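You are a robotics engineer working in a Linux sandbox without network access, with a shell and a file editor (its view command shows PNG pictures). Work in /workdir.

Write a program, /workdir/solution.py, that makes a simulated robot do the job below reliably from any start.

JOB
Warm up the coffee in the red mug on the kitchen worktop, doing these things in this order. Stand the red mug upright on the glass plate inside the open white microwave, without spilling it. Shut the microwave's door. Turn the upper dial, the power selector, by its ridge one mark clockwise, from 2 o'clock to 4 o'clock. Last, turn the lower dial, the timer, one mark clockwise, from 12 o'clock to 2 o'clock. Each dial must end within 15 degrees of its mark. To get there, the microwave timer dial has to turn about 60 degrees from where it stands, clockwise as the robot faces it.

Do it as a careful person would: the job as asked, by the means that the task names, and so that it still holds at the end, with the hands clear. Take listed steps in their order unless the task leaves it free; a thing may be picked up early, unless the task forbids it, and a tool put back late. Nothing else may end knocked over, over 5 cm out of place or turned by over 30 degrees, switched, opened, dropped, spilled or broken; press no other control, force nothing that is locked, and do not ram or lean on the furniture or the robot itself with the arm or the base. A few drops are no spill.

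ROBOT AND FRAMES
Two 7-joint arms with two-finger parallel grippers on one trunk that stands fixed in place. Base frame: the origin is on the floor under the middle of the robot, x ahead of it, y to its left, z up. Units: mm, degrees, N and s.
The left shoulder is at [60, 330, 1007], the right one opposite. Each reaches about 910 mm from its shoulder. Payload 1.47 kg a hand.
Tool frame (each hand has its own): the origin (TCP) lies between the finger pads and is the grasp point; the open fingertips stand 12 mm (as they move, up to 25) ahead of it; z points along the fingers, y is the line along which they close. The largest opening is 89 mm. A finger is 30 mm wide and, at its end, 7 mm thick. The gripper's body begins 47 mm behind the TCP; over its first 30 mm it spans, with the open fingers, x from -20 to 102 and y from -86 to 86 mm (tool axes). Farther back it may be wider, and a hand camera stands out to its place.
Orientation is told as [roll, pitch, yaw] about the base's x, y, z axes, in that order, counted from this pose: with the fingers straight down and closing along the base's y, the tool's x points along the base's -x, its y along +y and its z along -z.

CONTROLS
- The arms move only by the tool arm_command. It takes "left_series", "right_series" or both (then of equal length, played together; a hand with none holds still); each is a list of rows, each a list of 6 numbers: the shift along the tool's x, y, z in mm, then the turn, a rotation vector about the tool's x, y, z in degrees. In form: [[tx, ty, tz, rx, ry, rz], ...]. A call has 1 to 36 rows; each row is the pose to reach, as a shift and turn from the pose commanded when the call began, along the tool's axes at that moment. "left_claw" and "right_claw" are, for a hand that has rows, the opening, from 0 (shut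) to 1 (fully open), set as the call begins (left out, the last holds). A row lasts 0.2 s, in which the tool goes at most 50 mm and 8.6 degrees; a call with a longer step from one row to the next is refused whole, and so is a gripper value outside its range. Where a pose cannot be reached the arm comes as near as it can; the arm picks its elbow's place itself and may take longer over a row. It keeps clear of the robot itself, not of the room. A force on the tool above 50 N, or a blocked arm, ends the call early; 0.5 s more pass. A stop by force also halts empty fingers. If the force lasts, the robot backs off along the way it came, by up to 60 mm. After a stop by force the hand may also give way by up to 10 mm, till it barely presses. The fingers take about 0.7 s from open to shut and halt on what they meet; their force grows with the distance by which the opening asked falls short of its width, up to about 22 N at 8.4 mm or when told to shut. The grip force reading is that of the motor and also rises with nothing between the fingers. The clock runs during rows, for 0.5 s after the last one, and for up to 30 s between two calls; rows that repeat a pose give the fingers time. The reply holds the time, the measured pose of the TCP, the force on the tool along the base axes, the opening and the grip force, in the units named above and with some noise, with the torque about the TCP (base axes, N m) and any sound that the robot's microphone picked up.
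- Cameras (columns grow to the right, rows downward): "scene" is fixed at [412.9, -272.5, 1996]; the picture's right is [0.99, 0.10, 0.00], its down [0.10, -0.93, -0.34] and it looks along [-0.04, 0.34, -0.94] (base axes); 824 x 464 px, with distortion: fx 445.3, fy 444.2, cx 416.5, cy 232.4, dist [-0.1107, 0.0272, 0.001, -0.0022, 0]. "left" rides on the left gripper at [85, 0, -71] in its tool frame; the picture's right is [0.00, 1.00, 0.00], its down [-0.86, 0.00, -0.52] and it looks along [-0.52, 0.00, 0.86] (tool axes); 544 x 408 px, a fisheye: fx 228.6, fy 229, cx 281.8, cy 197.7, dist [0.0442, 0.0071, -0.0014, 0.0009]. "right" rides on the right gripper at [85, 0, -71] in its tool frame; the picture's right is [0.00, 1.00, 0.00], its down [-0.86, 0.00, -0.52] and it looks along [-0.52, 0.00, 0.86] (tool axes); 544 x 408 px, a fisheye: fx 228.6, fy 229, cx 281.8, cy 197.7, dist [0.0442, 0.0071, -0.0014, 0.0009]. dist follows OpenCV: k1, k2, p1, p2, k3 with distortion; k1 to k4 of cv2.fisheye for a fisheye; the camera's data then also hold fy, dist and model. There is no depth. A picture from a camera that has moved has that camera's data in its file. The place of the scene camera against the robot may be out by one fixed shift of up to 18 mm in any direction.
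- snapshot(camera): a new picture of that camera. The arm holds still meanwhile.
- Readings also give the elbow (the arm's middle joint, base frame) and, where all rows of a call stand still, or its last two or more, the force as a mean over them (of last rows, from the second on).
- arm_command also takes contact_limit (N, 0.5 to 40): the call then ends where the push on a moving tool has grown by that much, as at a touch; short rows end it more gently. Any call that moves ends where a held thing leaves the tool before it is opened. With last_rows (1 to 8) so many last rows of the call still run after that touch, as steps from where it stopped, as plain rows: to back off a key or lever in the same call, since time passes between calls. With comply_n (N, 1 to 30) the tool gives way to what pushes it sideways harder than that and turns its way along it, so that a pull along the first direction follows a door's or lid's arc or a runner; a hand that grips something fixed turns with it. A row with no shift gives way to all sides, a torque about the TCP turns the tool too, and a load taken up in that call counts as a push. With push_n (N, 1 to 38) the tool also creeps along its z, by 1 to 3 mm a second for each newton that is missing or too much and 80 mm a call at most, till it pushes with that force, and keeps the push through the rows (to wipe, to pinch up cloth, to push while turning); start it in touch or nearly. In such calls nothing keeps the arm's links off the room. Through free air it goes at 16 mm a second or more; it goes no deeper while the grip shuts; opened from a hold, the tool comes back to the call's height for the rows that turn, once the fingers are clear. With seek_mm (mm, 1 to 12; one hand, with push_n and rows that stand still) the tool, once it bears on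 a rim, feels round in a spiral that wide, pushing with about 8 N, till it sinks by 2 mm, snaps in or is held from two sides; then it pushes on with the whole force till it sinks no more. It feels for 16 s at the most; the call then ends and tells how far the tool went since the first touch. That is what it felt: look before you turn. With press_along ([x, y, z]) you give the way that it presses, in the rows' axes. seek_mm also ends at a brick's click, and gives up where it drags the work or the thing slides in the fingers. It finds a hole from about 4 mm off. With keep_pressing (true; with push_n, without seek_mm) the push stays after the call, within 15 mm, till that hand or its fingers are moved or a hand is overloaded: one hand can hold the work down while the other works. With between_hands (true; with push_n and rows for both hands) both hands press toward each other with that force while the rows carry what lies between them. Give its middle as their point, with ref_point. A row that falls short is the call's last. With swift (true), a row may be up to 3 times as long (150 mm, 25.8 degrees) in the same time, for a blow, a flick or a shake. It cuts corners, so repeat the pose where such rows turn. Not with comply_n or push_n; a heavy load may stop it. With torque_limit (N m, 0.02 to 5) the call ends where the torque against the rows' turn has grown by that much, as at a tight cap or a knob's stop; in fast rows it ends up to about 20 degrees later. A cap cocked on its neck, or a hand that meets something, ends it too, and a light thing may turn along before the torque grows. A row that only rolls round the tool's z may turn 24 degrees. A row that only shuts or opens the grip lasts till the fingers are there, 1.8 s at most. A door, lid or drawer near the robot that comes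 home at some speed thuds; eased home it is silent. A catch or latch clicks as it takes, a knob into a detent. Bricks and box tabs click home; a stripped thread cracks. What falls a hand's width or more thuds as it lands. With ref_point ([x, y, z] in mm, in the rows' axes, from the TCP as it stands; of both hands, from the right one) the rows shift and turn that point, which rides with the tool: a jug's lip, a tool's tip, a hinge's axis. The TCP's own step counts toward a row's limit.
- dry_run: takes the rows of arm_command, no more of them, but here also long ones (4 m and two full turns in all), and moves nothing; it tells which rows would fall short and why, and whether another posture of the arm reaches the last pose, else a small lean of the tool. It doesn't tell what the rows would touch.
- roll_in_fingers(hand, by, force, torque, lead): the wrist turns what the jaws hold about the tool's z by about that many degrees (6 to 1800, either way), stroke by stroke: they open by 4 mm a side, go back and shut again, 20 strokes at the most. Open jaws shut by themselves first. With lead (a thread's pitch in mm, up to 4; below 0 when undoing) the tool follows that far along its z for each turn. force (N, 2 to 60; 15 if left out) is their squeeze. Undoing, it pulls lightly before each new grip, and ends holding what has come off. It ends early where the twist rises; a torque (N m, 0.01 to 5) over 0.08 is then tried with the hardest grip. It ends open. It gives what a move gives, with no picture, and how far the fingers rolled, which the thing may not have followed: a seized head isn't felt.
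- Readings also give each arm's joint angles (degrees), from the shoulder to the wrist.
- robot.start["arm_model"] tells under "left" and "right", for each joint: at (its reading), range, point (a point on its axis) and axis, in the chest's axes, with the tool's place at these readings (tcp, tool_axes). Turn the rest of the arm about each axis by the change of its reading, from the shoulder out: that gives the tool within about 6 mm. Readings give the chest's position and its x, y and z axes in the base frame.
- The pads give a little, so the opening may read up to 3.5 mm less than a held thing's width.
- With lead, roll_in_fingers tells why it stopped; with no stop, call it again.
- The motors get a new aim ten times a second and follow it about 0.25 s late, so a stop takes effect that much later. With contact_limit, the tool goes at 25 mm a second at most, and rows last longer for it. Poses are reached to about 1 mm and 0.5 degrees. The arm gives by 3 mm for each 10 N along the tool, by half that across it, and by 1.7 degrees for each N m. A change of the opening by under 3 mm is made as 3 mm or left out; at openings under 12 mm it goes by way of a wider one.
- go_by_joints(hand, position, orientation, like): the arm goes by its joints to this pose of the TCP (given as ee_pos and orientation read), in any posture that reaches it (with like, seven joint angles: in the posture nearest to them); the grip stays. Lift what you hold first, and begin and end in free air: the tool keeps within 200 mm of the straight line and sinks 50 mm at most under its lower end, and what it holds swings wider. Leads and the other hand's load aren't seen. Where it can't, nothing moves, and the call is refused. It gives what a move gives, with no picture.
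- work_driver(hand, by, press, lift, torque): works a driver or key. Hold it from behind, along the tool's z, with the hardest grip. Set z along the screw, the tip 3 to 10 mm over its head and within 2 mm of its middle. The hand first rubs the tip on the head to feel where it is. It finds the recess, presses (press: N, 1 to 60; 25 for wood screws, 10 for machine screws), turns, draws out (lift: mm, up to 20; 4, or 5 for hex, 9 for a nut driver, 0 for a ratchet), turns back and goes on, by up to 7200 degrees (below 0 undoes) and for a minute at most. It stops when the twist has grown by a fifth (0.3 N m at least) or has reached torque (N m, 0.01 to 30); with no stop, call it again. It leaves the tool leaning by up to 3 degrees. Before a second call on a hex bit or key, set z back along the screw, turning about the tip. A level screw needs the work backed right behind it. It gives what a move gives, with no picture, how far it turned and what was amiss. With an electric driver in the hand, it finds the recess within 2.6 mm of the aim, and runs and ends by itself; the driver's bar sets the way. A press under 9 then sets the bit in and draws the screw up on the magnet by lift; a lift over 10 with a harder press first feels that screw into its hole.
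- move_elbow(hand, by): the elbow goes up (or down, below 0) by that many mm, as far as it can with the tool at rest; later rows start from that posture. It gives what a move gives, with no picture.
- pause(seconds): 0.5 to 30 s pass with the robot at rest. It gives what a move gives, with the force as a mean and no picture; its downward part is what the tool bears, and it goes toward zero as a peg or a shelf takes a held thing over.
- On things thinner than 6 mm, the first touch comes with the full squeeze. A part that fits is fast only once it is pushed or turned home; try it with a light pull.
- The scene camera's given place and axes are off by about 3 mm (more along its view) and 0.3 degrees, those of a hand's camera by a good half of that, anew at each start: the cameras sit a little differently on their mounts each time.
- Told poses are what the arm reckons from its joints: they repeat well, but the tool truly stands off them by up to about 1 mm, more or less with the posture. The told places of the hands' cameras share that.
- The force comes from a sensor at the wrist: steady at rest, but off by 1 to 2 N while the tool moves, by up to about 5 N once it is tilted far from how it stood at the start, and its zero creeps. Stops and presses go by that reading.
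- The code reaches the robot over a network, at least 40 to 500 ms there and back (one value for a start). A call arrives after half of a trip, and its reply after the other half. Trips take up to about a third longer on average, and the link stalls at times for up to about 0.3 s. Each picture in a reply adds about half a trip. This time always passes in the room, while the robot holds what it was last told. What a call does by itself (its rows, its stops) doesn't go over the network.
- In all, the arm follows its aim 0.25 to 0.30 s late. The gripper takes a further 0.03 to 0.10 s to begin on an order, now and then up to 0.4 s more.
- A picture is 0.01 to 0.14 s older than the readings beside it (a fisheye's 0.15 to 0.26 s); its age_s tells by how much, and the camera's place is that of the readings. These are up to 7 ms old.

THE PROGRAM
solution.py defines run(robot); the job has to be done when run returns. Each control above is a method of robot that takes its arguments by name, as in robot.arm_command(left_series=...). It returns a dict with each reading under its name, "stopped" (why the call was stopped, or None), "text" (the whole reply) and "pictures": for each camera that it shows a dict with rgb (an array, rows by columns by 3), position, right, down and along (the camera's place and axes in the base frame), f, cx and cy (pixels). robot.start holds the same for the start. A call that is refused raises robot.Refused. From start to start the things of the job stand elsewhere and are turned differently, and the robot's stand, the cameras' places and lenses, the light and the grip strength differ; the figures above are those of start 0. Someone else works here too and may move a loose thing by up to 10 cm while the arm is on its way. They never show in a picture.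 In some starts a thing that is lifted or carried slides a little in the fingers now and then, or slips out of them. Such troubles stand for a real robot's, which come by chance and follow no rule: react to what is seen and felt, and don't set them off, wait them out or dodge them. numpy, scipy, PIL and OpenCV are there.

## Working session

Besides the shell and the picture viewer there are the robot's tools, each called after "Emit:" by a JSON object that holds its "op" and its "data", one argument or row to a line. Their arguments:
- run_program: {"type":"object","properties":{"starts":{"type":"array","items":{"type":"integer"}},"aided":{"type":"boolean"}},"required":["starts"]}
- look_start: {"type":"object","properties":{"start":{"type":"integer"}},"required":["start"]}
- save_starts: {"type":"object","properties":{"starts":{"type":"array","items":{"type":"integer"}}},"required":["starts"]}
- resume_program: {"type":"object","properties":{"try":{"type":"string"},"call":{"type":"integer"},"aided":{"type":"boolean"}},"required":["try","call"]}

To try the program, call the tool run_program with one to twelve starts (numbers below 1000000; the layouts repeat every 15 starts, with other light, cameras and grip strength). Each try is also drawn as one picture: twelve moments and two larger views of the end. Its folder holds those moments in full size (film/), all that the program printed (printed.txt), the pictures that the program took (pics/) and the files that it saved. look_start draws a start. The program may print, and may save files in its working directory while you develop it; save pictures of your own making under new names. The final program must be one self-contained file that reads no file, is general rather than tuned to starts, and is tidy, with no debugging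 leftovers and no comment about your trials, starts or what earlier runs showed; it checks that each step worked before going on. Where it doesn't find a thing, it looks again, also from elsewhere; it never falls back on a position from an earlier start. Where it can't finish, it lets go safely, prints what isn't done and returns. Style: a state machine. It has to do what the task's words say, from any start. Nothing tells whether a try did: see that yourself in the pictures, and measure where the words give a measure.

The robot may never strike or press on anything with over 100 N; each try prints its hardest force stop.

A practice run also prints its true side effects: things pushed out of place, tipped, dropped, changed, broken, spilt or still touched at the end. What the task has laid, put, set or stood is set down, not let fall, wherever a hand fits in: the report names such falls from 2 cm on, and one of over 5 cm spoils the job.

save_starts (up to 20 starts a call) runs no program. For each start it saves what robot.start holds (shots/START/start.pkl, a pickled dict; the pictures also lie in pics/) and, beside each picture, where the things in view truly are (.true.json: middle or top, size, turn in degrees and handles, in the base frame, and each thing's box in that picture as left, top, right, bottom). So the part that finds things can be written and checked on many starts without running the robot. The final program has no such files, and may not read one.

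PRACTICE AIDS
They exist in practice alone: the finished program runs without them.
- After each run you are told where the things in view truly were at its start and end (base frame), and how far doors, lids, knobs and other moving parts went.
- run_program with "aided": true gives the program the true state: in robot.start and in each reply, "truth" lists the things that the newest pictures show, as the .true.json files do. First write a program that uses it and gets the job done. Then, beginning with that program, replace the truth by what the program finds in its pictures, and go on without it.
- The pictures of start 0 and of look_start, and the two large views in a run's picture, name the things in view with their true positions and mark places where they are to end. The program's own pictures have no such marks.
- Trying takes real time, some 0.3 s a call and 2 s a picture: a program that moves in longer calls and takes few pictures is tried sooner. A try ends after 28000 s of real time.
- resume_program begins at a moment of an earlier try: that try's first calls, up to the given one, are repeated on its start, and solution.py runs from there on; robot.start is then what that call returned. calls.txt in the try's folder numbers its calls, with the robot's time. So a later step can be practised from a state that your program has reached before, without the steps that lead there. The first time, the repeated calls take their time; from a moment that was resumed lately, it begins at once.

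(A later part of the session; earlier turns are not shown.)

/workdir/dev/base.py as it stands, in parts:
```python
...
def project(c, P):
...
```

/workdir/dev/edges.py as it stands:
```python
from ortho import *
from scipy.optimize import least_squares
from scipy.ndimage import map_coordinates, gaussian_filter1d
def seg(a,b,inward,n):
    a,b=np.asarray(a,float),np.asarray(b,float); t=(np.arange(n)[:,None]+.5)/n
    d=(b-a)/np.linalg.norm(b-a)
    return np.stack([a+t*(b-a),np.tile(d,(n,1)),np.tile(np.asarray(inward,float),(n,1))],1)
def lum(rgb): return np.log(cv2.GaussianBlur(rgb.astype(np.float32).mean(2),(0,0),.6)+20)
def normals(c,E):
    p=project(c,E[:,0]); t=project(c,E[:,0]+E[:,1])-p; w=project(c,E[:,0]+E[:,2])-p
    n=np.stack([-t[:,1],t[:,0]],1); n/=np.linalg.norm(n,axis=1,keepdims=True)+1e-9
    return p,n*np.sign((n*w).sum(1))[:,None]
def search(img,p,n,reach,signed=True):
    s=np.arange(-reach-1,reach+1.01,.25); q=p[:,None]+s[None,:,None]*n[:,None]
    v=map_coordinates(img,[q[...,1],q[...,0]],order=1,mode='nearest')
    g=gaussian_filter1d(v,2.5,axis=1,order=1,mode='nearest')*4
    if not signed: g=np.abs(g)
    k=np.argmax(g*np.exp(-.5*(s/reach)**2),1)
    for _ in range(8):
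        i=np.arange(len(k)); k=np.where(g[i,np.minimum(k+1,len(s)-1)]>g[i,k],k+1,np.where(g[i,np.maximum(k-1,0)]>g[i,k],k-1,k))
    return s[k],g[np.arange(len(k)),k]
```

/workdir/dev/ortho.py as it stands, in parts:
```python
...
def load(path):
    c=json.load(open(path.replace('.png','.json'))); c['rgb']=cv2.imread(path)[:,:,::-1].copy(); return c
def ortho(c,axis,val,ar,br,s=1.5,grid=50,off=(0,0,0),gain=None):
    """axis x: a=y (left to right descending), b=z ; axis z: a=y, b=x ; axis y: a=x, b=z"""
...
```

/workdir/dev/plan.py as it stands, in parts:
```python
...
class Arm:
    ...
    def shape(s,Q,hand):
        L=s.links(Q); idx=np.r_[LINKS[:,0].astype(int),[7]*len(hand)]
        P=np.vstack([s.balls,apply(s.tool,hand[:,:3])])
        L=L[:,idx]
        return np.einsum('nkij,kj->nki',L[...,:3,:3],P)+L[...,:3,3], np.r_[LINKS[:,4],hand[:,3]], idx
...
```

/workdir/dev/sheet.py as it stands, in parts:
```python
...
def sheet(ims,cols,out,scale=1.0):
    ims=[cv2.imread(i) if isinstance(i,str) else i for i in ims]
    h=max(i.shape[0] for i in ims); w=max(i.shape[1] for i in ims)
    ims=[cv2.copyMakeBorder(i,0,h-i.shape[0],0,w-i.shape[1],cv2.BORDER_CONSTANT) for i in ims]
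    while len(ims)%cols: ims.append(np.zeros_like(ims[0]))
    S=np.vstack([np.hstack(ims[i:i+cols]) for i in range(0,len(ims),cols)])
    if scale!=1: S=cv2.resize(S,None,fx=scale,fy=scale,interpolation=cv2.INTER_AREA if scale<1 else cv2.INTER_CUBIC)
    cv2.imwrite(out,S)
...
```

```bash
mkdir -p /workdir/src && cd /workdir/src && cat > a_geometry.py <<'E'
"""Warm a mug of coffee: stand it in the microwave, shut the door, set power, set timer.

The microwave, the mug and the dials are found by fitting their outlines to the pictures.
Every move is first played through on a model of the arm and the kitchen, which decides
the hand and the posture.  Units are mm, degrees and N; poses are 4 x 4 matrices.
"""
from dataclasses import dataclass, field
from itertools import product

import cv2
import numpy as np
from scipy.ndimage import gaussian_filter1d, map_coordinates
from scipy.optimize import least_squares
from scipy.sparse.csgraph import dijkstra
from scipy.spatial.transform import Rotation

SIDES = ("left", "right")


class Setback(Exception):
    """A step did not work out."""


# ------------------------------------------------------------------------------ geometry

FINGERS_DOWN = np.diag([-1.0, 1.0, -1.0])
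UP = np.array([0.0, 0.0, 1.0])


def pose(rotation, position):
    matrix = np.eye(4)
    matrix[:3, :3], matrix[:3, 3] = rotation, position
    return matrix


def turn(axes, angles):
    return Rotation.from_euler(axes, angles, degrees=True).as_matrix()


def shifted(frame, shift):
    return pose(frame[:3, :3], frame[:3, 3] + shift)


def place(frame, points):
    """Points given in a frame, as seen from outside it."""
    return np.asarray(points, float) @ frame[:3, :3].T + frame[:3, 3]


def within(frame, points):
    """Points given outside a frame, as seen from it."""
    return (np.asarray(points, float) - frame[:3, 3]) @ frame[:3, :3]


def wrap(angle, period=360):
    return (angle + period / 2) % period - period / 2


def level(heading):
    """The level unit vector of a heading."""
    return turn("z", heading)[..., 0]


def heading_of(vector):
    return np.degrees(np.arctan2(vector[1], vector[0]))


def aim(heading, dip, roll=0):
    """Tool axes with the fingers along a heading and dipping; at roll 0 the camera is on top."""
    return turn("ZYZ", [heading, 90 + dip, 180 + roll])


def blend(start, end, share):
    swing = Rotation.from_matrix(start[:3, :3].T @ end[:3, :3]).as_rotvec()
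    return pose(start[:3, :3] @ Rotation.from_rotvec(share * swing).as_matrix(),
                (1 - share) * start[:3, 3] + share * end[:3, 3])


def steps(start, end, mm, degrees):
    """How many steps of the given size lie between two poses."""
    swing = Rotation.from_matrix(start[:3, :3].T @ end[:3, :3]).magnitude()
    return max(np.linalg.norm(end[:3, 3] - start[:3, 3]) / mm, np.degrees(swing) / degrees, 1e-6)


def densify(poses):
    path = [poses[0]]
    for start, end in zip(poses, poses[1:]):
        count = int(np.ceil(steps(start, end, 15, 4)))
        path += [blend(start, end, k / count) for k in range(1, count + 1)]
    return path


E
cat > b_things.py <<'E'
# ------------------------------------------------------------------------------ the things
# The oven frame stands on the floor under the microwave's front, in line with the plate's
# middle: x points into the microwave, y to the left.  A box is (x0, x1, y0, y1, z0, z1).

MOUTH_X, MOUTH_Y, MOUTH_Z = 28, (-152, 154), (890, 1092)
PLATE, PLATE_RADIUS = np.array([180.0, 0.0, 902.0]), 98.5
FRIDGE_Z, WORKTOP_Z = 857, 910
HINGE, DOOR_WIDTH = np.array([0.0, 181.0, 0.0]), 346
DIALS = {"power": (np.array([0.0, -221.0, 1044.0]), 120), "timer": (np.array([0.0, -221.0, 947.0]), 60)}
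KNOB_FACE, RIDGE_FACE = 16, 30
MUG_RADIUS, MUG_HEIGHT = 39, 95

KITCHEN = np.array([
    (MOUTH_X, 366, MOUTH_Y[1], 183, 858, 1120),      # microwave: left wall
    (MOUTH_X, 366, -275, MOUTH_Y[0], 858, 1120),     # right wall
    (MOUTH_X, 366, -275, 183, MOUTH_Z[1], 1137),     # roof, with the towel on it
    (MOUTH_X, 366, -275, 183, 858, MOUTH_Z[0]),      # floor
    (320, 366, -275, 183, 858, 1120),                # back
    (85, 275, -90, 90, 890, PLATE[2]),               # plate
    (0, MOUTH_X, -275, -166, 862, 1120),             # panel
    (-186, 366, -319, 223, 0, FRIDGE_Z),             # fridge
    (-230, -186, 70, 180, 0, 830),                   # its handle
    (-189, 411, -1800, -357, 0, WORKTOP_Z),          # worktop
    (-225, -189, -1800, -377, 0, 850),               # drawer handles
    (11, 346, -595, -459, 910, 935),                 # coffee maker: tray
    (21, 346, -595, -459, 1045, 1160),               # head
    (136, 346, -595, -459, 910, 1160),               # column
    (18, 104, -772, -655, 910, 1005),                # blue mug
    (-62, 46, -917, -795, 910, 1005),                # cream mug
    (116, 346, -1130, -607, 910, 1160),              # pods and kettle
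    (66, 411, -297, 303, 1390, 2100),                # wall cupboard
    (-54, 406, 313, 1000, 0, 930),                   # ironing board
], float)
KNOBS = np.array([(-RIDGE_FACE, 0, -243, -199, 925, 1066)], float)
DOOR = np.array([(0, 28, -DOOR_WIDTH, 0, 866, 1118), (-46, 0, -326, -308, 885, 1097)], float)
STAND = np.array([                                   # base frame
    (-170, 160, -450, 450, 0, 750),                  # platform
    (-160, -80, -40, 40, 740, 1700),                 # mast
    (-170, 20, -90, 90, 1460, 1700),                 # head
    (-2000, -330, -2000, 2000, 0, 2000),             # the unseen room behind the robot
], float)


@dataclass
class Kitchen:
    """What is known of the room.  The mug's frame is at its foot, with x toward the handle."""
    oven: np.ndarray = None
    door: float = None
    mug: np.ndarray = None


def door_frame(oven, angle):
    return oven @ pose(turn("z", -angle), HINGE)


def mug_balls(mug):
    """The mug and its handle as balls (x, y, z, radius)."""
    balls = np.array([(0, 0, 44, 41), (0, 0, 62, 45), (58, 0, 42, 20), (58, 0, 70, 20)], float)
    return np.column_stack([place(mug, balls[:, :3]), balls[:, 3]])


E
cat > c_arm.py <<'E'
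# ------------------------------------------------------------------------------ arm model

# The right arm, standing straight, as balls about its shoulder: link, x, y, z, radius.
ARM_BALLS = np.array([
    (1, 0, 0, -200, 55), (1, 0, 0, -100, 52), (1, 0, 0, 0, 55),
    (2, 0, 85, 0, 50), (2, 0, 80, 70, 50), (2, 0, 35, 115, 52),
    (3, 0, 0, 130, 50), (3, 0, 0, 195, 50), (3, 25, 0, 250, 50), (3, 52, 0, 293, 52), (3, 52, 35, 293, 47),
    (4, 52, -65, 293, 47), (4, 22, -70, 350, 44), (4, -15, -55, 410, 44), (4, -25, 15, 420, 48),
    (5, -25, 0, 485, 46), (5, -25, -45, 540, 34), (5, -25, -55, 590, 33), (5, -25, -45, 635, 40),
    (6, -25, 0, 635, 42), (6, -25, 35, 635, 42), (6, -65, 15, 645, 46), (6, -101, 0, 650, 46),
    (6, -101, 0, 700, 42),
], float)
FULL_OPENING = 89


def fingertip(opening):
    """How far the fingertips stand ahead of the TCP."""
    return 25 - 13 * (opening / FULL_OPENING) ** 2


def hand_balls(opening):
    """The gripper as balls in the tool frame; the first two are its camera and bracket."""
    tip = fingertip(opening)
    balls = [(92, 0, -82, 18), (60, 0, -102, 9), (-49, 0, -88, 6), (-49, 0, -112, 6),
             (0, 0, -150, 42), (0, 0, -72, 26)]
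    for sign in (1, -1):
        balls += [(0, sign * 20, -120, 35), (0, sign * 27, -72, 26),
                  (0, sign * (40 + 0.38 * opening), tip - 68, 12), (0, sign * (14 + opening / 2), tip - 45, 12)]
        balls += [(x, sign * (1 + opening / 2), tip - back, 7) for x in (-8, 8) for back in (8, 24)]
    return np.array(balls, float)


class Arm:
    """Kinematics of one arm, for many postures (rows of joint angles in radians) at once."""

    def __init__(self, start, side):
        model = start["arm_model"][side]
        chest = pose(np.array(start["chest axes"]).T, start["chest position"])
        self.low, self.high = np.radians(model["range"]).T
        self.points = place(chest, model["point"])
        self.axes = np.array(model["axis"]) @ chest[:3, :3].T
        self.axes /= np.linalg.norm(self.axes, axis=1, keepdims=True)
        tool = pose(Rotation.from_matrix(np.array(model["tool_axes"]).T).as_matrix(), model["tcp"])
        straight = self.links(-np.radians([model["at"]]))
        self.points, self.axes = (part[0] for part in self.joints(straight))
        self.tool = straight[0, 7] @ chest @ tool
        mirror = (1, 1 if side == "right" else -1, 1)
        self.centres = (ARM_BALLS[:, 1:4] * mirror) @ chest[:3, :3].T + self.points[0]

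    def links(self, postures):
        """How each link has moved from the reference posture."""
        turns = Rotation.from_rotvec((postures[:, :, None] * self.axes).reshape(-1, 3))
        turns = turns.as_matrix().reshape(-1, 7, 3, 3)
        links = np.tile(np.eye(4), (len(postures), 8, 1, 1))
        links[:, 1:, :3, :3] = turns
        links[:, 1:, :3, 3] = self.points - np.einsum("nkij,kj->nki", turns, self.points)
        for k in range(2, 8):
            links[:, k] = links[:, k - 1] @ links[:, k]
        return links

    def joints(self, links):
        turns = links[:, :7, :3, :3]
        return (np.einsum("nkij,kj->nki", turns, self.points) + links[:, :7, :3, 3],
                np.einsum("nkij,kj->nki", turns, self.axes))

    def tool_pose(self, posture):
        return self.links(posture[None])[0, 7] @ self.tool

    def balls(self, postures, hand):
        """Centres, radii and link numbers of the balls of the arm and of the given hand."""
        link = np.r_[ARM_BALLS[:, 0].astype(int), [7] * len(hand)]
        frames = self.links(postures)[:, link]
        centres = np.vstack([self.centres, place(self.tool, hand[:, :3])])
        centres = np.einsum("nkij,kj->nki", frames[..., :3, :3], centres) + frames[..., :3, 3]
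        return centres, np.r_[ARM_BALLS[:, 4], hand[:, 3]], link

    def solve(self, postures, goal, rounds):
        """Go to a pose with the least joint motion, as the arm does; tells which got there."""
        for _ in range(rounds):
            links = self.links(postures)
            tools = links[:, 7] @ self.tool
            swing = Rotation.from_matrix(goal[:3, :3] @ tools[:, :3, :3].transpose(0, 2, 1))
            error = np.hstack([(goal[:3, 3] - tools[:, :3, 3]) / 1000, swing.as_rotvec()])
            points, axes = self.joints(links)
            gain = np.concatenate([np.cross(axes, tools[:, None, :3, 3] - points) / 1000, axes], 2)
            square = gain.transpose(0, 2, 1) @ gain + 1e-4 * np.eye(6)
            step = (gain @ np.linalg.solve(square, error[..., None]))[..., 0]
            step /= np.maximum(1, np.abs(step).max(1, keepdims=True) / 0.4)
            postures = np.clip(postures + step, self.low, self.high)
        return postures, np.abs(error).max(1) < 1e-3

    def easy(self, postures):
        """Which postures keep away from the joints' limits."""
        return np.minimum(postures - self.low, self.high - postures).min(1) > np.radians(4)

    def postures_for(self, goal, near):
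        seeds = np.random.default_rng(0).uniform(0.8 * self.low, 0.8 * self.high, (120, 7))
        postures, there = self.solve(np.vstack([near, seeds]), goal, 30)
        return postures[there & self.easy(postures)]

    def follow(self, postures, path):
        """The joint tracks along a dense path, for those start postures that take it smoothly."""
        tracks = postures[:, None]
        for goal in path[1:]:
            if not len(tracks):
                break
            after, there = self.solve(tracks[:, -1], goal, 4)
            smooth = np.abs(after - tracks[:, -1]).max(1) < np.radians(11)
            tracks = np.concatenate([tracks, after[:, None]], 1)[there & smooth & self.easy(after)]
        return tracks


def box_gaps(points, boxes):
    """The distance of each point from the nearest box."""
    points, boxes = points.astype(np.float32)[..., None, :], boxes.astype(np.float32)
    outside = np.maximum(np.maximum(boxes[:, 0::2] - points, points - boxes[:, 1::2]), 0)
    return np.sqrt(np.einsum("...i,...i", outside, outside).min(-1))


@dataclass
class Obstacles:
    """What a move has to keep clear of.  The door has one frame, or one for each step."""
    oven: np.ndarray
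    boxes: np.ndarray
    doors: np.ndarray
    balls: np.ndarray

    def gaps(self, centres, radii):
        """Gaps of balls whose centres are given as (..., step, ball, 3)."""
        by_door = (centres - self.doors[:, None, :3, 3]) @ self.doors[:, :3, :3]
        by_ball = np.linalg.norm(centres[..., None, :] - self.balls[:, :3], axis=-1) - self.balls[:, 3]
        return np.minimum.reduce([box_gaps(within(self.oven, centres), self.boxes),
                                  box_gaps(by_door, DOOR), by_ball.min(-1)]) - radii

    def room(self, arm, tracks, hand, with_hand=True):
        """The least gap along each joint track, from the kitchen and from the robot itself."""
        centres, radii, link = arm.balls(tracks.reshape(-1, 7), hand)
        centres = centres.reshape(*tracks.shape[:2], -1, 3)
        outer = (link > 1) & (with_hand | (link < 7))
        order = np.arange(len(link))
        i, j = np.nonzero((link[:, None] - link >= 3) & (order[:, None] - order > 9))
        own = np.linalg.norm(centres[:, :, i] - centres[:, :, j], axis=-1) - radii[i] - radii[j]
        stand = box_gaps(centres[:, :, link > 1], STAND) - radii[link > 1]
        kitchen = self.gaps(centres[:, :, outer], radii[outer])
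        return np.concatenate([own, stand, kitchen], 2).min((1, 2))


def find_route(arm, start, goal, obstacles, hand):
    """Postures that lead from one posture to another through free air, or None."""
    def room(tracks):
        return obstacles.room(arm, tracks, hand)

    def line(a, b):
        return np.linspace(a, b, int(np.abs(b - a).max() / np.radians(2.5)) + 2)

    margin = min(30, room(np.array([[start], [goal]])).min() - 3)
    rng = np.random.default_rng(0)
    for count, spread in ((0, 0), (80, 0.35), (200, 0.7), (400, 1.1)):
        share = rng.uniform(-0.3, 1.3, (count, 1)).clip(0, 1)
        nodes = start + share * (goal - start) + rng.normal(0, spread, (count, 7)) * rng.uniform(0.3, 1, (count, 1))
        if count:
            nodes = nodes[arm.easy(nodes) & (room(nodes[:, None]) > 40)]
        nodes = np.vstack([start, goal, nodes])
        cost = np.linalg.norm((nodes[:, None] - nodes) * (2, 2, 1.5, 1.5, 1, 1, 0.5), axis=2) + 0.3
        cost[2:, 2:] **= 1.2
        known = set()
        for _ in range(250):
            before = dijkstra(cost, indices=1, return_predecessors=True)[1]
            if before[0] < 0:
                break
            chain = [0]
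            while chain[-1] != 1:
                chain.append(before[chain[-1]])
            for a, b in zip(chain, chain[1:]):
                if (a, b) not in known and room(line(nodes[a], nodes[b])[None])[0] < margin:
                    cost[a, b] = cost[b, a] = 0
                    break
                known.add((a, b))
            else:
                return nodes[chain]
    return None


E
cat > d_rig.py <<'E'
# ------------------------------------------------------------------------------ the robot

ROW_LIMIT = 36
AMPLE_ROOM, LEAST_ROOM = 25, 8
REST = {"left": pose(aim(50, 90, 180), (250, 560, 1270)), "right": pose(aim(-50, 90, 180), (250, -560, 1270))}


@dataclass
class Move:
    """A way for one hand through named poses, and the postures from which the arm can take it."""
    side: str
    poses: dict
    opening: float = FULL_OPENING
    load: np.ndarray = None          # the mug's frame in the tool frame, while it is carried
    carry: tuple = ()                # the poses through which it is carried
    doors: list = None               # the door's angle at each pose, if the move swings it
    touches: str = None              # the thing that the hand is meant to reach
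    postures: list = field(default_factory=list)

    def __getitem__(self, name):
        return self.poses[name]


class Rig:
    """The robot, with its latest readings and the means to move it safely."""

    def __init__(self, robot, kitchen):
        self.robot, self.kitchen, self.reading = robot, kitchen, robot.start
        self.arms = {side: Arm(robot.start, side) for side in SIDES}
        self.mount_error = {side: np.zeros(3) for side in SIDES}

    def tool(self, side):
        return pose(turn("xyz", self.reading[side + "_orientation"]) @ FINGERS_DOWN, self.reading[side + "_ee_pos"])

    def posture(self, side):
        return np.radians(self.reading[side + "_joint angles"])

    def opening(self, side):
        return self.reading[side + "_width"]

    def force(self, side):
        return np.array(self.reading[side + "_wrist_force"])

    def body(self, side, posture=None):
        posture = self.posture(side) if posture is None else posture
        centres, radii, _ = self.arms[side].balls(posture[None], hand_balls(self.opening(side)))
        return np.column_stack([centres[0], radii])

    def obstacles(self, side, doors=None, touches=None, other_rests=False):
        kitchen, other = self.kitchen, SIDES[side == "left"]
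        posture = self.posture(other)
        if other_rests:
            posture = self.arms[other].solve(posture[None], REST[other], 40)[0][0]
        balls = self.body(other, posture) + (0, 0, 0, 20)
        if kitchen.mug is not None and touches != "mug":
            balls = np.vstack([balls, mug_balls(kitchen.mug)])
        frames = np.array([door_frame(kitchen.oven, angle) for angle in doors or [kitchen.door]])
        return Obstacles(kitchen.oven, KITCHEN if touches == "dial" else np.vstack([KITCHEN, KNOBS]), frames, balls)

    def rehearse(self, move, postures=None):
        """Play a move through on the model, note the good start postures and tell their room."""
        arm, hand = self.arms[move.side], hand_balls(move.opening)
        path = list(move.poses.values()) if move.doors else densify(list(move.poses.values()))
        obstacles = self.obstacles(move.side, move.doors, move.touches, other_rests=postures is None)
        sweeps = [(hand, path)]
        if move.carry:
            sweeps.append((mug_balls(move.load), densify([move[name] for name in move.carry])))
        for balls, way in sweeps:
            if obstacles.gaps(np.array([place(step, balls[:, :3]) for step in way]), balls[:, 3]).min() < 0.5:
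                return 0
        now = self.posture(move.side)
        tracks = arm.follow(arm.postures_for(path[0], now) if postures is None else postures, path)
        if not len(tracks):
            return 0
        room = obstacles.room(arm, tracks, hand, with_hand=False)
        effort = np.linalg.norm(tracks[:, 0] - now, axis=1) + np.abs(np.diff(tracks, axis=1)).max(2).sum(1)
        order = np.argsort(4 * effort - np.minimum(room, 2 * AMPLE_ROOM))
        move.postures = [tracks[k, 0] for k in order if room[k] >= max(LEAST_ROOM, min(AMPLE_ROOM, room.max() - 3))]
        return room.max()

    def feasible(self, moves, least=LEAST_ROOM):
        """The moves that can be done: those with ample room in their order, then the rest."""
        tight = []
        for move in moves:
            room = self.rehearse(move)
            if room >= AMPLE_ROOM:
                yield move
            elif room >= least:
                tight.append((room, move))
        yield from (move for _, move in sorted(tight, key=lambda pair: -pair[0]))

    def travel(self, side, goal):
        """Go to a posture by the joints; False if there is no way."""
        arm = self.arms[side]
        route = find_route(arm, self.posture(side), goal, self.obstacles(side), hand_balls(self.opening(side)))
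        if route is None:
            return False
        for start, end in zip(route, route[1:]):
            count = int(np.abs((end - start) * (1, 1, 1, 1, 0.8, 0.8, 0.3)).max() / np.radians(40)) + 1
            for posture in np.linspace(start, end, count + 1)[1:]:
                tool = arm.tool_pose(posture)
                angles = Rotation.from_matrix(tool[:3, :3] @ FINGERS_DOWN).as_euler("xyz", degrees=True)
                try:
                    self.reading = self.robot.go_by_joints(hand=side, position=tool[:3, 3].tolist(),
                                                           orientation=angles.tolist(), like=np.degrees(posture).tolist())
                except self.robot.Refused:
                    return False
                if self.reading["stopped"]:
                    raise Setback(f"the {side} arm was stopped on its way: {self.reading['stopped']}")
                if np.abs(self.posture(side) - posture).max() > np.radians(6):
                    return False
        return True

    def glide(self, side, poses, mm=25, degrees=7, hold=0, **options):
        """Go through poses, easing in and out, with rows of at most the given size; tells why it stopped."""
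        poses = [self.tool(side), *poses]
        marks = np.cumsum([0] + [steps(a, b, mm, degrees) for a, b in zip(poses, poses[1:])])
        calls = int(np.ceil(1.5 * marks[-1] / (ROW_LIMIT - hold)))
        for first, last in zip(*(np.linspace(0, marks[-1], calls + 1)[k:] for k in (0, 1))):
            time = np.linspace(0, 1, int(np.ceil(1.5 * (last - first))) + 1)[1:]
            back, rows = np.linalg.inv(self.tool(side)), []
            for mark in np.interp(first + (last - first) * time ** 2 * (3 - 2 * time), marks, range(len(poses))):
                k = min(int(mark), len(poses) - 2)
                step = back @ blend(poses[k], poses[k + 1], mark - k)
                rows.append([*step[:3, 3].tolist(), *Rotation.from_matrix(step[:3, :3]).as_rotvec(degrees=True).tolist()])
            self.reading = self.robot.arm_command(**{side + "_series": rows + rows[-1:] * hold}, **options)
            if self.reading["stopped"]:
                break
        return self.reading["stopped"]

    def grip(self, side, opening):
        """Set the fingers and wait for them."""
        self.reading = self.robot.arm_command(**{side + "_series": [[0.0] * 6] * 5, side + "_claw": opening / FULL_OPENING})
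        return self.opening(side)


E
cat > ../dev/logwrap.py <<'E'


class Logged:
    def __init__(s, robot):
        s.robot, s.start, s.Refused, s.log, s.last = robot, robot.start, robot.Refused, [], robot.start
        s.shots = [dict(camera=c, picture=p, reading={k: v for k, v in robot.start.items() if k != 'pictures'}, truth=robot.start.get('truth'), tag='start') for c, p in robot.start['pictures'].items()]
        s.tag = ''
    def __getattr__(s, name):
        def call(**kw):
            try: r = getattr(s.robot, name)(**kw)
            except s.Refused as e:
                s.log.append(f"{len(s.log)+1} {s.tag} {name} REFUSED {e} {kw}"); raise
            if name == 'snapshot':
                s.shots.append(dict(camera=kw['camera'], picture=r['pictures'][kw['camera']], reading={k: v for k, v in s.last.items() if k != 'pictures'}, truth=r.get('truth'), tag=s.tag))
                s.log.append(f"{len(s.log)+1} {s.tag} snapshot {kw['camera']} #{len(s.shots)-1}")
            elif name == 'dry_run': s.log.append(f"{len(s.log)+1} {s.tag} dry {r['text']}")
            else:
                s.last = r
                h = kw.get('hand') or ('left' if 'left_series' in kw else 'right' if 'right_series' in kw else None)
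                extra = [l for l in r['text'].split('\n') if not l.startswith(('clock', 'left_', 'right_', 'chest', 'left joints', 'right joints'))]
                line = f"{len(s.log)+1} {s.tag} t={r['clock']} {name[:5]} {h} " + str({k: (len(v) if 'series' in k else np.round(v).tolist() if k == 'like' else v) for k, v in kw.items() if k not in ('hand', 'position', 'orientation')})
                for h in ([h] if h else SIDES):
                    line += f" p={r[h+'_ee_pos']} F={r[h+'_wrist_force']} M={r[h+'_wrist_torque']} w={r[h+'_width']} q={np.round(r[h+'_joint angles']).astype(int).tolist()}"
                s.log.append(line + (f" STOP {r['stopped']}" if r['stopped'] else '') + (' ' + ' | '.join(extra) if extra else ''))
            return r
        return call
    def save(s):
        import pickle
        open('log.txt', 'w').write('\n'.join(s.log) + '\n'); pickle.dump(s.shots, open('shots.pkl', 'wb'))
E
cat > ../dev/probe.py <<'E'
def run(robot):
    robot = Logged(robot)
    try: probe(robot)
    finally: robot.save()
def probe(robot):
    th = {t['name']: t for t in robot.start['truth']}
    oven = pose(np.eye(3), np.array(th['microwave door']['pivot']) * [1, 1, 0] - HINGE)
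    k = Kitchen(oven, 90); rig = Rig(robot, k)
    def go(side, poses, **kw):
        m = Move(side, dict(enumerate(poses)), **kw); print('room', rig.rehearse(m), len(m.postures))
        print('travel', any(rig.travel(side, q) for q in m.postures[:4]))
    def snap(c): robot.pause(seconds=.5); robot.snapshot(camera=c)
    go('right', [oven @ pose(aim(20, 60, 180), (-230, -400, 1200))]); snap('right')
    go('right', [REST['right']])
    for R, p in ((aim(0, 50, 180), (-230, -20, 1200)), (aim(25, 45, 180), (-200, -150, 1190)), (aim(-15, 40, 180), (-120, -100, 1150))):
        go('left', [oven @ pose(R, p)]); snap('left')
    R = aim(8, 12); P = lambda *p: oven @ pose(R, p)
    go('left', [P(-90, -40, 980), P(-40, -40, 910), P(-40, -20, 955), P(170, 0, 955)]); snap('left')
    robot.tag = 'box on fridge'
    rig.glide('left', [P(-30, -40, 915)]); rig.glide('left', [P(-30, -40, 865)], mm=3, contact_limit=3); snap('left'); snap('scene')
    rig.glide('left', [P(-40, -20, 955)]); snap('left')
    robot.tag = 'in'
    rig.glide('left', [P(60, -10, 955)], contact_limit=5); snap('left')
    rig.glide('left', [P(170, 0, 955)], contact_limit=5); snap('left')
    robot.tag = 'ceiling'
    rig.glide('left', [P(170, 0, 1000)], mm=3, contact_limit=3); robot.pause(seconds=.5)
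    rig.glide('left', [P(170, 0, 950)]); rig.glide('left', [P(90, -10, 950)], contact_limit=5)
    rig.glide('left', [P(90, -10, 1000)], mm=3, contact_limit=3); robot.pause(seconds=.5)
    rig.glide('left', [P(90, -10, 950)]); rig.glide('left', [P(-90, -30, 960)])
    robot.tag = 'fridge top'
    D = lambda *p: oven @ pose(aim(0, 90, 180), p)
    go('left', [D(-80, -60, 950), D(-80, -60, 880)]); rig.glide('left', [D(-80, -60, 885)]); rig.glide('left', [D(-80, -60, 855)], mm=2, contact_limit=3); robot.pause(seconds=.5)
    rig.glide('left', [D(-80, -60, 950)])
    robot.tag = 'dial'
    H = lambda *p: oven @ pose(aim(0, 0), p)
    rig.grip('left', 0)
    go('left', [H(-130, -221, 1000), H(-110, -221, 947), H(-60, -221, 947)], opening=0); snap('left')
    rig.glide('left', [H(-110, -221, 947)]); snap('left')
    rig.glide('left', [H(-65, -221, 947)]); rig.glide('left', [H(-40, -221, 947)], mm=2, contact_limit=3); robot.pause(seconds=.5)
    rig.glide('left', [H(-65, -221, 947)]); rig.grip('left', 20)
    rig.glide('left', [H(-25, -221, 947)], mm=2, contact_limit=3); snap('left')
    rig.glide('left', [H(-65, -221, 947)]); rig.grip('left', 56)
    rig.glide('left', [H(-10, -221, 947)], mm=2, contact_limit=3); robot.pause(seconds=.5)
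    rig.glide('left', [H(-110, -221, 947)])
E
cat a_geometry.py b_things.py c_arm.py d_rig.py ../dev/logwrap.py ../dev/probe.py > ../solution.py; cd .. && python3 - <<'E'
import solution as S, numpy as np, sys
sys.path.insert(0,'dev'); import base
print(np.abs(S.aim(20,35,50)-base.aim(20,35,50)).max())
E
```

```text
4.440892098500626e-16
```

Emit:
{"op": "run_program", "data": {
  "starts": [3],
  "aided": true
}}

```text
start 3: the program ran to its end; ended at 137 s after 74 calls; force stops 0; side effects: none; picture: runs/003_start3/film.png
truly, at the start (base frame, mm): mug middle [626.0, -337.0, 957.0], turned -31.0 degrees; microwave plate top [934.0, 227.0, 902.0], turned -90.0 degrees; microwave door middle [582.0, 394.0, 991.0], turned to 90.0 degrees (shut 0.0, open 100.0); microwave power dial middle [740.0, 6.0, 1044.0], turned to 60.0 degrees (shut 0.0, open 180.0); microwave timer dial middle [740.0, 6.0, 947.0], turned to 0.0 degrees (shut 0.0, open 300.0)
truly, at the end (base frame, mm): mug middle [626.0, -337.0, 957.0], turned -31.0 degrees; microwave plate top [934.0, 227.0, 902.0], turned -90.0 degrees; microwave door middle [582.0, 394.0, 991.0], turned to 90.0 degrees (shut 0.0, open 100.0); microwave power dial middle [740.0, 6.0, 1044.0], turned to 60.0 degrees (shut 0.0, open 180.0); microwave timer dial middle [740.0, 6.0, 947.0], turned to 0.0 degrees (shut 0.0, open 300.0); tea towel middle [892.0, 180.0, 1123.0], its own corners [[1006.0, 346.0, 1121.0], [1001.0, 345.0, 1123.0], [1002.0, 338.0, 1124.0], [1002.0, 333.0, 1126.0]], 27% lying open; microwave turntable middle [934.0, 227.0, 898.0], turned to 0.0 degrees (shut 0.0, open 90.0); pod lid middle [839.0, -300.0, 1148.0], turned to -0.0 degrees (shut 0.0, open 85.0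); pod coffee maker middle [930.0, -300.0, 1036.0], turned -90.0 degrees; coffee maker power button middle [936.0, -268.0, 1114.0], slid to -0.0 (shut 0.0, open 3.0)
truly, parts that move: microwave door turns from 0 (shut) to 100 (open) degrees: 90 at the start, 90 to 90 on the way, 90 at the end; microwave power dial turns from 0 (shut) to 180 (open) degrees: 60 at the start, 60 to 60 on the way, 60 at the end; microwave timer dial turns from 0 (shut) to 300 (open) degrees: 0 at the start, 0 to 0 on the way, 0 at the end; pod lid turns from 0 (shut) to 85 (open) degrees: -0 at the start, -0 to -0 on the way, -0 at the end; microwave turntable turns from 0 (shut) to 90 (open) degrees: 0 at the start, 0 to 0 on the way, 0 at the end; under counter fridge door turns from 0 (shut) to 112 (open) degrees: 0 at the start, 0 to 0 on the way, 0 at the end; coffee maker power button slides from 0 (shut) to 3 (open) mm: -0 at the start, -0 to -0 on the way, -0 at the end
room 207.10894775390625 42
travel True
room 125.92128645021037 27
travel True
room 207.09783935546875 47
travel True
room 207.10089111328125 37
travel True
room 175.81527847049608 45
travel True
room 53.92460632324219 25
travel True
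room 62.0614013671875 16
travel True
room 64.2079849243164 46
solution.py:511: UserWarning: Gimbal lock detected. Setting third angle to zero since it is not possible to uniquely determine all angles.
  print('travel', any(rig.travel(side, q) for q in m.postures[:4]))
travel True
```

```bash
cd /workdir && sed -E "s/ M=\[[^]]*\]//; s/\{'like': //; s/\.0,/,/g" runs/003_start3/log.txt | grep -v snapshot | cut -c1-260 | awk 'NR<6 || NR>16'
```

```text
1  t=1.8 go_by right [58, -22, -31, 109, -16, 61, -170.0]} p=[524, -173.1, 1199.9] F=[0.3, -0.3, 0.1] w=88.8 q=[57, -22, -30, 109, -16, 61, -170]
2  t=3.1 pause None {'seconds': 0.5} p=[342.4, 190.4, 1213.5] F=[0.1, -0.1, -0.1] w=88.8 q=[59, -26, -21, 99, -10, 106, -142] p=[524, -172.9, 1200.0] F=[-0.1, 0.1, 0.0] M=[-0.01, 0, -0.02] w=88.8 q=[57, -22, -30, 109, -16, 61, -170]
4  t=5.4 go_by right [38, -27, -33, 96, -19, 91, -162.0]} p=[450.7, -417.8, 1239.4] F=[0.1, -0.1, 0.2] w=88.8 q=[38, -27, -33, 96, -19, 91, -162]
5  t=7.0 go_by right [20, -32, -36, 84, -21, 121, -154.0]} p=[249.3, -560.1, 1269.8] F=[0.1, -0.1, -0.3] w=88.8 q=[20, -33, -36, 84, -22, 121, -153]
6  t=8.6 go_by left [57, -28, -23, 108, -23, 81, -141.0]} p=[450.6, 204.7, 1198.0] F=[-0.3, -0.4, -0.4] w=88.8 q=[55, -27, -22, 108, -22, 81, -142]
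22 box on fridge t=34.2 arm_c left {'left_series': 6} p=[723.5, 187.2, 913.9] F=[-1.3, -1.5, -0.6] w=88.8 q=[76, 78, -74, 121, 6, -34, 72]
23 box on fridge t=38.4 arm_c left {'left_series': 25, 'contact_limit': 3} p=[724.3, 186.4, 882.5] F=[-1.1, -1.3, 0.2] w=88.8 q=[75, 82, -72, 119, 8, -34, 74] STOP stopped in row 17 (left hand): the force on the tool changed by as much as was asked; the comman
24 box on fridge t=39.7 pause None {'seconds': 0.5} p=[724.3, 186.3, 882.7] F=[-1.4, -1.1, -0.4] w=88.8 q=[75, 82, -72, 119, 8, -34, 74] p=[249.9, -560, 1270.1] F=[0, 0, 0.0] M=[0, 0, -0.01] w=88.8 q=[20, -32, -37, 84, -22, 121, -154]
26 box on fridge t=41.6 pause None {'seconds': 0.5} p=[724.3, 186.3, 882.7] F=[-1.3, -1.2, -0.1] w=88.8 q=[75, 82, -72, 119, 8, -34, 74] p=[249.9, -560, 1270.1] F=[0.1, -0.3, 0.0] M=[0.05, 0.01, 0.0] w=88.8 q=[20, -32, -37, 84, -22, 121, -154]
28 box on fridge t=44.0 arm_c left {'left_series': 5} p=[713.7, 207.7, 955.1] F=[-1.4, -1.6, -0.3] w=88.8 q=[76, 70, -77, 125, 0, -36, 69]
29 box on fridge t=45.2 pause None {'seconds': 0.5} p=[713.8, 207.4, 954.9] F=[-1.7, -1.5, -0.6] w=88.8 q=[76, 70, -77, 125, 0, -36, 69] p=[249.9, -560, 1270.1] F=[0, -0.3, 0.2] M=[0.04, 0.01, -0.01] w=88.8 q=[20, -32, -37, 84, -22, 121, -154]
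31 in t=50.5 arm_c left {'left_series': 7, 'contact_limit': 5} p=[813.8, 216.1, 954.9] F=[-1.6, -1.4, -0.5] w=88.8 q=[58, 72, -72, 101, -3, -29, 70]
32 in t=51.9 pause None {'seconds': 0.5} p=[813.7, 216.1, 955.1] F=[-1.5, -1.5, -0.5] w=88.8 q=[58, 72, -72, 101, -3, -29, 70] p=[249.9, -560, 1270.1] F=[-0.1, -0.1, 0.3] M=[0.02, -0.03, 0.0] w=88.8 q=[20, -32, -37, 84, -22, 121, -154]
34 in t=57.6 arm_c left {'left_series': 7, 'contact_limit': 5} p=[923, 227.3, 956.0] F=[-1.8, -1.5, -0.5] w=88.8 q=[34, 78, -63, 62, -6, -14, 68]
35 in t=59.0 pause None {'seconds': 0.5} p=[923, 227.5, 956.3] F=[-1.8, -1.6, -0.5] w=88.8 q=[34, 78, -63, 62, -6, -14, 68] p=[249.9, -560, 1270.1] F=[0.2, 0.4, 0.4] M=[-0.07, 0.02, 0.0] w=88.8 q=[20, -32, -37, 84, -22, 121, -154]
37 ceiling t=62.5 arm_c left {'left_series': 23, 'contact_limit': 3} p=[924.3, 227.8, 968.6] F=[-0.8, -1.7, -2.6] w=88.8 q=[33, 76, -62, 61, -7, -13, 67] STOP stopped in row 11 (left hand): the force on the tool changed by as much as was asked; the commanded p
38 ceiling t=63.8 pause None {'seconds': 0.5} p=[924.1, 227.6, 968.5] F=[-1.3, -1.5, -1.0] w=88.8 q=[33, 76, -62, 61, -7, -13, 67] p=[249.9, -560, 1270.1] F=[0.1, 0.2, 0.2] M=[-0.02, 0.02, -0.01] w=88.8 q=[20, -32, -37, 84, -22, 121, -154]
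39 ceiling t=65.0 arm_c left {'left_series': 2} p=[923.8, 225.9, 950.3] F=[-1.3, -1.5, -0.2] w=88.8 q=[34, 78, -63, 61, -5, -13, 67]
40 ceiling t=69.2 arm_c left {'left_series': 5, 'contact_limit': 5} p=[843.4, 216.8, 949.6] F=[-1, -1.5, -0.1] w=88.8 q=[52, 74, -69, 92, 0, -26, 66]
41 ceiling t=72.7 arm_c left {'left_series': 26, 'contact_limit': 3} p=[844, 217.8, 969.8] F=[-1.2, -1.4, -0.6] w=88.8 q=[52, 70, -68, 92, -2, -25, 65] STOP stopped in row 13 (left hand): the force on the tool changed by as much as was asked; the commanded pos
42 ceiling t=74.1 pause None {'seconds': 0.5} p=[844, 218, 969.4] F=[-1.5, -1.4, -0.6] w=88.8 q=[52, 70, -68, 92, -2, -25, 65] p=[249.9, -560, 1270.1] F=[0.2, 0.1, 0.1] M=[-0.02, 0.03, -0.01] w=88.8 q=[20, -32, -37, 84, -22, 121, -154]
43 ceiling t=75.3 arm_c left {'left_series': 2} p=[843.7, 216.6, 949.4] F=[-1.4, -1.7, -0.2] w=88.8 q=[52, 73, -68, 92, 0, -26, 65]
44 ceiling t=78.4 arm_c left {'left_series': 11} p=[664.1, 196.5, 960.7] F=[-1.4, -1.5, -0.1] w=88.8 q=[86, 66, -77, 135, 5, -36, 63]
45 fridge top t=80.4 go_by left [75, 63, -77, 113, 22, 6, 99.0]} p=[731.2, 283.2, 970.7] F=[-1, -1.6, -0.1] w=88.8 q=[75, 64, -77, 113, 24, 6, 97]
46 fridge top t=82.3 go_by left [65, 60, -76, 91, 38, 48, 134.0]} p=[727.9, 272.5, 937.3] F=[0, -1, 0.6] w=88.8 q=[64, 60, -75, 91, 37, 47, 135]
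47 fridge top t=84.2 go_by left [54, 58, -76, 69, 55, 90, 170.0]} p=[674.4, 167.4, 950.3] F=[-0.1, 0.1, 0.4] w=88.8 q=[54, 56, -73, 69, 52, 88, 170]
48 fridge top t=85.9 arm_c left {'left_series': 4} p=[672.7, 166.2, 884.8] F=[0.1, 0.2, 0.4] w=88.8 q=[55, 59, -70, 75, 54, 81, 168]
49 fridge top t=90.2 arm_c left {'left_series': 23, 'contact_limit': 3} p=[674.2, 167.3, 862.5] F=[-0.1, 0, 0.9] w=88.8 q=[55, 60, -68, 77, 55, 79, 168] STOP stopped in row 17 (left hand): the force on the tool changed by as much as was asked; the commanded po
50 fridge top t=91.5 pause None {'seconds': 0.5} p=[674.3, 167.4, 862.6] F=[0, 0.2, 0.6] w=88.8 q=[55, 60, -68, 77, 55, 79, 168] p=[249.8, -560.1, 1270.1] F=[0.2, -0.4, 0.1] M=[0.06, 0.03, 0.0] w=88.8 q=[20, -32, -37, 84, -22, 121, -154]
51 fridge top t=93.6 arm_c left {'left_series': 6} p=[673.7, 167, 950.7] F=[0, 0.1, 0.1] w=88.8 q=[53, 54, -70, 69, 50, 87, 171]
52 dial t=96.1 arm_c left {'left_series': 5, 'left_claw': 0.0} p=[673.8, 167, 950.2] F=[0.1, 0.1, 0.3] w=0.0 q=[53, 54, -70, 69, 50, 87, 171]
53 dial t=98.0 go_by left [69, 67, -79, 84, 33, 56, 145.0]} p=[716, 214.5, 936.6] F=[0, -0.8, 0.3] w=0.0 q=[69, 67, -79, 85, 32, 56, 145]
54 dial t=99.8 go_by left [85, 80, -89, 100, 16, 25, 118.0]} p=[726.1, 146.9, 1021.3] F=[-1, -1.5, 0.3] w=0.0 q=[85, 81, -89, 99, 17, 26, 117]
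55 dial t=101.8 go_by left [106, 91, -90, 127, -1, -21, 92.0]} p=[623.9, 6.2, 999.2] F=[-1.6, -1.2, -0.4] w=0.0 q=[106, 91, -90, 127, 0, -21, 91]
56 dial t=103.2 pause None {'seconds': 0.5} p=[623.6, 5.9, 999.9] F=[-1.8, -1.3, -0.4] w=0.0 q=[106, 91, -90, 127, 0, -20, 91] p=[249.9, -560, 1270.1] F=[0.5, 0.1, 0.2] M=[-0.02, 0.08, -0.01] w=88.8 q=[20, -32, -37, 84, -22, 121, -154]
58 dial t=105.4 arm_c left {'left_series': 4} p=[644.2, 5.9, 947.6] F=[-1.8, -1.6, -0.2] w=0.0 q=[102, 99, -86, 122, 6, -20, 94]
59 dial t=106.7 pause None {'seconds': 0.5} p=[644.2, 5.8, 947.5] F=[-1.8, -1.2, -0.4] w=0.0 q=[102, 99, -86, 122, 6, -20, 94] p=[249.9, -560, 1270.1] F=[0.3, -0.2, 0.3] M=[0.04, 0.05, -0.01] w=88.8 q=[20, -32, -37, 84, -22, 121, -154]
61 dial t=108.7 arm_c left {'left_series': 3} p=[689.1, 5.7, 947.6] F=[-1.8, -1.4, -0.3] w=0.0 q=[94, 99, -87, 113, 7, -20, 93]
62 dial t=111.3 arm_c left {'left_series': 19, 'contact_limit': 3} p=[696, 5.3, 947.0] F=[-2.2, -1.1, -0.1] w=0.0 q=[92, 99, -87, 112, 7, -19, 93] STOP stopped in row 9 (left hand): the force on the tool changed by as much as was asked; the commanded pose now 
63 dial t=112.6 pause None {'seconds': 0.5} p=[696.1, 5.4, 946.9] F=[-3.4, -2.1, -0.3] w=0.0 q=[92, 99, -87, 112, 7, -20, 93] p=[249.8, -560.1, 1270.1] F=[0.4, -0.3, 0.1] M=[0.05, 0.07, -0.01] w=88.8 q=[20, -32, -37, 84, -22, 121, -154]
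64 dial t=113.8 arm_c left {'left_series': 1} p=[689.1, 7.1, 946.9] F=[-1.7, -1.1, -0.3] w=0.0 q=[94, 99, -87, 113, 7, -20, 93]
65 dial t=115.8 arm_c left {'left_series': 5, 'left_claw': 0.2247191011235955} p=[689.1, 7.1, 947.0] F=[-1.7, -1.3, -0.3] w=20.0 q=[94, 99, -87, 113, 7, -20, 93]
66 dial t=119.8 arm_c left {'left_series': 30, 'contact_limit': 3} p=[706, 6.7, 947.1] F=[-2.4, -1.1, -0.2] w=20.0 q=[90, 99, -88, 110, 7, -19, 92] STOP stopped in row 16 (left hand): the force on the tool changed by as much as was asked; the commanded pose no
67 dial t=121.1 pause None {'seconds': 0.5} p=[706, 6.6, 947.1] F=[-2.2, -1.3, -0.4] w=20.0 q=[90, 99, -88, 110, 7, -19, 92] p=[249.9, -560, 1270.1] F=[0.2, -0.2, 0.1] M=[0.03, 0.05, -0.01] w=88.8 q=[20, -32, -37, 84, -22, 121, -154]
69 dial t=123.0 arm_c left {'left_series': 2} p=[689, 5.8, 946.8] F=[-1.7, -1.5, -0.1] w=20.0 q=[94, 99, -87, 113, 8, -20, 92]
70 dial t=125.4 arm_c left {'left_series': 5, 'left_claw': 0.6292134831460674} p=[689.1, 5.6, 946.9] F=[-1.8, -1.3, -0.2] w=56.0 q=[94, 99, -87, 113, 8, -20, 92]
71 dial t=130.4 arm_c left {'left_series': 21, 'contact_limit': 3} p=[716.1, 5.9, 946.8] F=[-1.8, -1.4, -0.3] w=56.0 q=[88, 99, -88, 107, 8, -19, 92]
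72 dial t=133.8 arm_c left {'left_series': 21, 'contact_limit': 3} p=[731.1, 5.5, 947.3] F=[-2.4, -1, -0.1] w=56.0 q=[86, 99, -88, 104, 8, -18, 91] STOP stopped in row 13 (left hand): the force on the tool changed by as much as was asked; the commanded pose no
73 dial t=135.1 pause None {'seconds': 0.5} p=[731.1, 5.4, 947.3] F=[-2.1, -1.2, -0.3] w=56.0 q=[86, 99, -88, 104, 8, -18, 91] p=[249.9, -560, 1270.1] F=[0.3, -0.1, 0.3] M=[0.01, 0.05, 0.0] w=88.8 q=[20, -32, -37, 84, -22, 121, -154]
74 dial t=137.1 arm_c left {'left_series': 6} p=[644.1, 7.1, 946.6] F=[-1.9, -1.1, -0.4] w=56.0 q=[102, 98, -85, 122, 10, -20, 90]
```

```bash
cd /workdir && grep -m1 STOP runs/003_start3/log.txt | sed 's/.*STOP//' ; cd dev && cat > calib.py <<'E'
from edges import *
from kin import tool_pose
def fmodel(w,hx=15,tz=12,hn=15):
    E=[]
    for s in(1,-1):
        y=s*w/2
        E+=[seg((hn-3,y,tz),(-hx+4,y,tz),(0,0,-1),14),seg((-hx,y,tz-4),(-hx,y,-18),(1,0,0),14)]
    return np.concatenate(E)
def local(c,T):
    Ti=np.linalg.inv(T); c=dict(c); c['position']=Ti[:3,:3]@c['position']+Ti[:3,3]
    for k in('right','down','along'): c[k]=Ti[:3,:3]@c[k]
    return c
def ferr(c,T,w):
    c=local(c,T); img=-np.sqrt(cv2.GaussianBlur(c['rgb'].astype(np.float32).mean(2),(0,0),.6)); E=fmodel(w); x=np.zeros(3)
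    for reach in(12,8,4,2,2):
        Ex=E.copy(); Ex[:,0]-=x; p,n=normals(c,Ex); d,g=search(img,p,n,reach); q=p+d[:,None]*n; w=np.clip(g/1.0,0,1)
        x=least_squares(lambda x: np.r_[w*((project(c,E[:,0]-x)-q)*n).sum(1),x/4],x,loss='cauchy',f_scale=max(.5,reach/4)).x
    return x
def calibrated(run):
    S=pickle.load(open(f'/workdir/runs/{run}/shots.pkl','rb')); err={}
    for h in('left','right'):
        e=[ferr(s['picture'],tool_pose(s['reading'],h),s['reading'][h+'_width']) for s in S if s['camera']==h and s['reading'][h+'_width']>88]
        err[h]=np.median(e,0)-[-1.6,0,2.0]; print(h,np.round(err[h],2),np.round(np.std(e,0),2),len(e))
    for s in S:
        if s['camera']!='scene': s['picture']['position']=s['picture']['position']+tool_pose(s['reading'],s['camera'])[:3,:3]@err[s['camera']]
    return S
E
python3 - <<'E'
from calib import *
S=calibrated('003_start3')
for i,s in enumerate(S): print(i,s['camera'],s['tag'],np.round(s['picture']['position']-[754,227,0]))
off=np.array([754,227,0])
sheet([ortho(S[i]['picture'],'x',28,(220,-300),(1140,840),1.5,20,off=off) for i in(4,5,7,10)],2,'/tmp/a.png')
ims=[ortho(S[i]['picture'],'x',0,(-150,-290),(1130,850),2.2,20,off=off) for i in(3,5,6,13,14)]
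sheet(ims,5,'/tmp/b.png')
E
```

```text
 stopped in row 17 (left hand): the force on the tool changed by as much as was asked; the commanded pose now lies on the row's line, as far along as the tool got stopped in row 17 (left hand): the force on the tool changed by as much as was asked; the commanded pose now lies on the row's line, as far along as the tool got
left [ 1.41  4.31 -1.18] [1.28 0.87 0.71] 9
right [-0.49  0.48  3.64] [0.08 0.02 0.27] 2
0 scene start [ -750. -1002.  1280.]
1 right start [-460. -325. 1290.]
2 left start [-499.  -32. 1284.]
3 right  [-331. -435. 1216.]
4 left  [-343.  -15. 1199.]
5 left  [-305. -192. 1179.]
6 left  [-227.  -67. 1129.]
7 left  [-142.  -51. 1079.]
8 left box on fridge [-81. -51. 982.]
9 scene box on fridge [ -750. -1002.  1280.]
10 left box on fridge [ -93.  -31. 1053.]
11 left in [   7.  -21. 1054.]
12 left in [ 116.  -10. 1055.]
13 left dial [-204. -225. 1086.]
14 left dial [-183. -225. 1033.]
15 left dial [-121. -224. 1033.]
```

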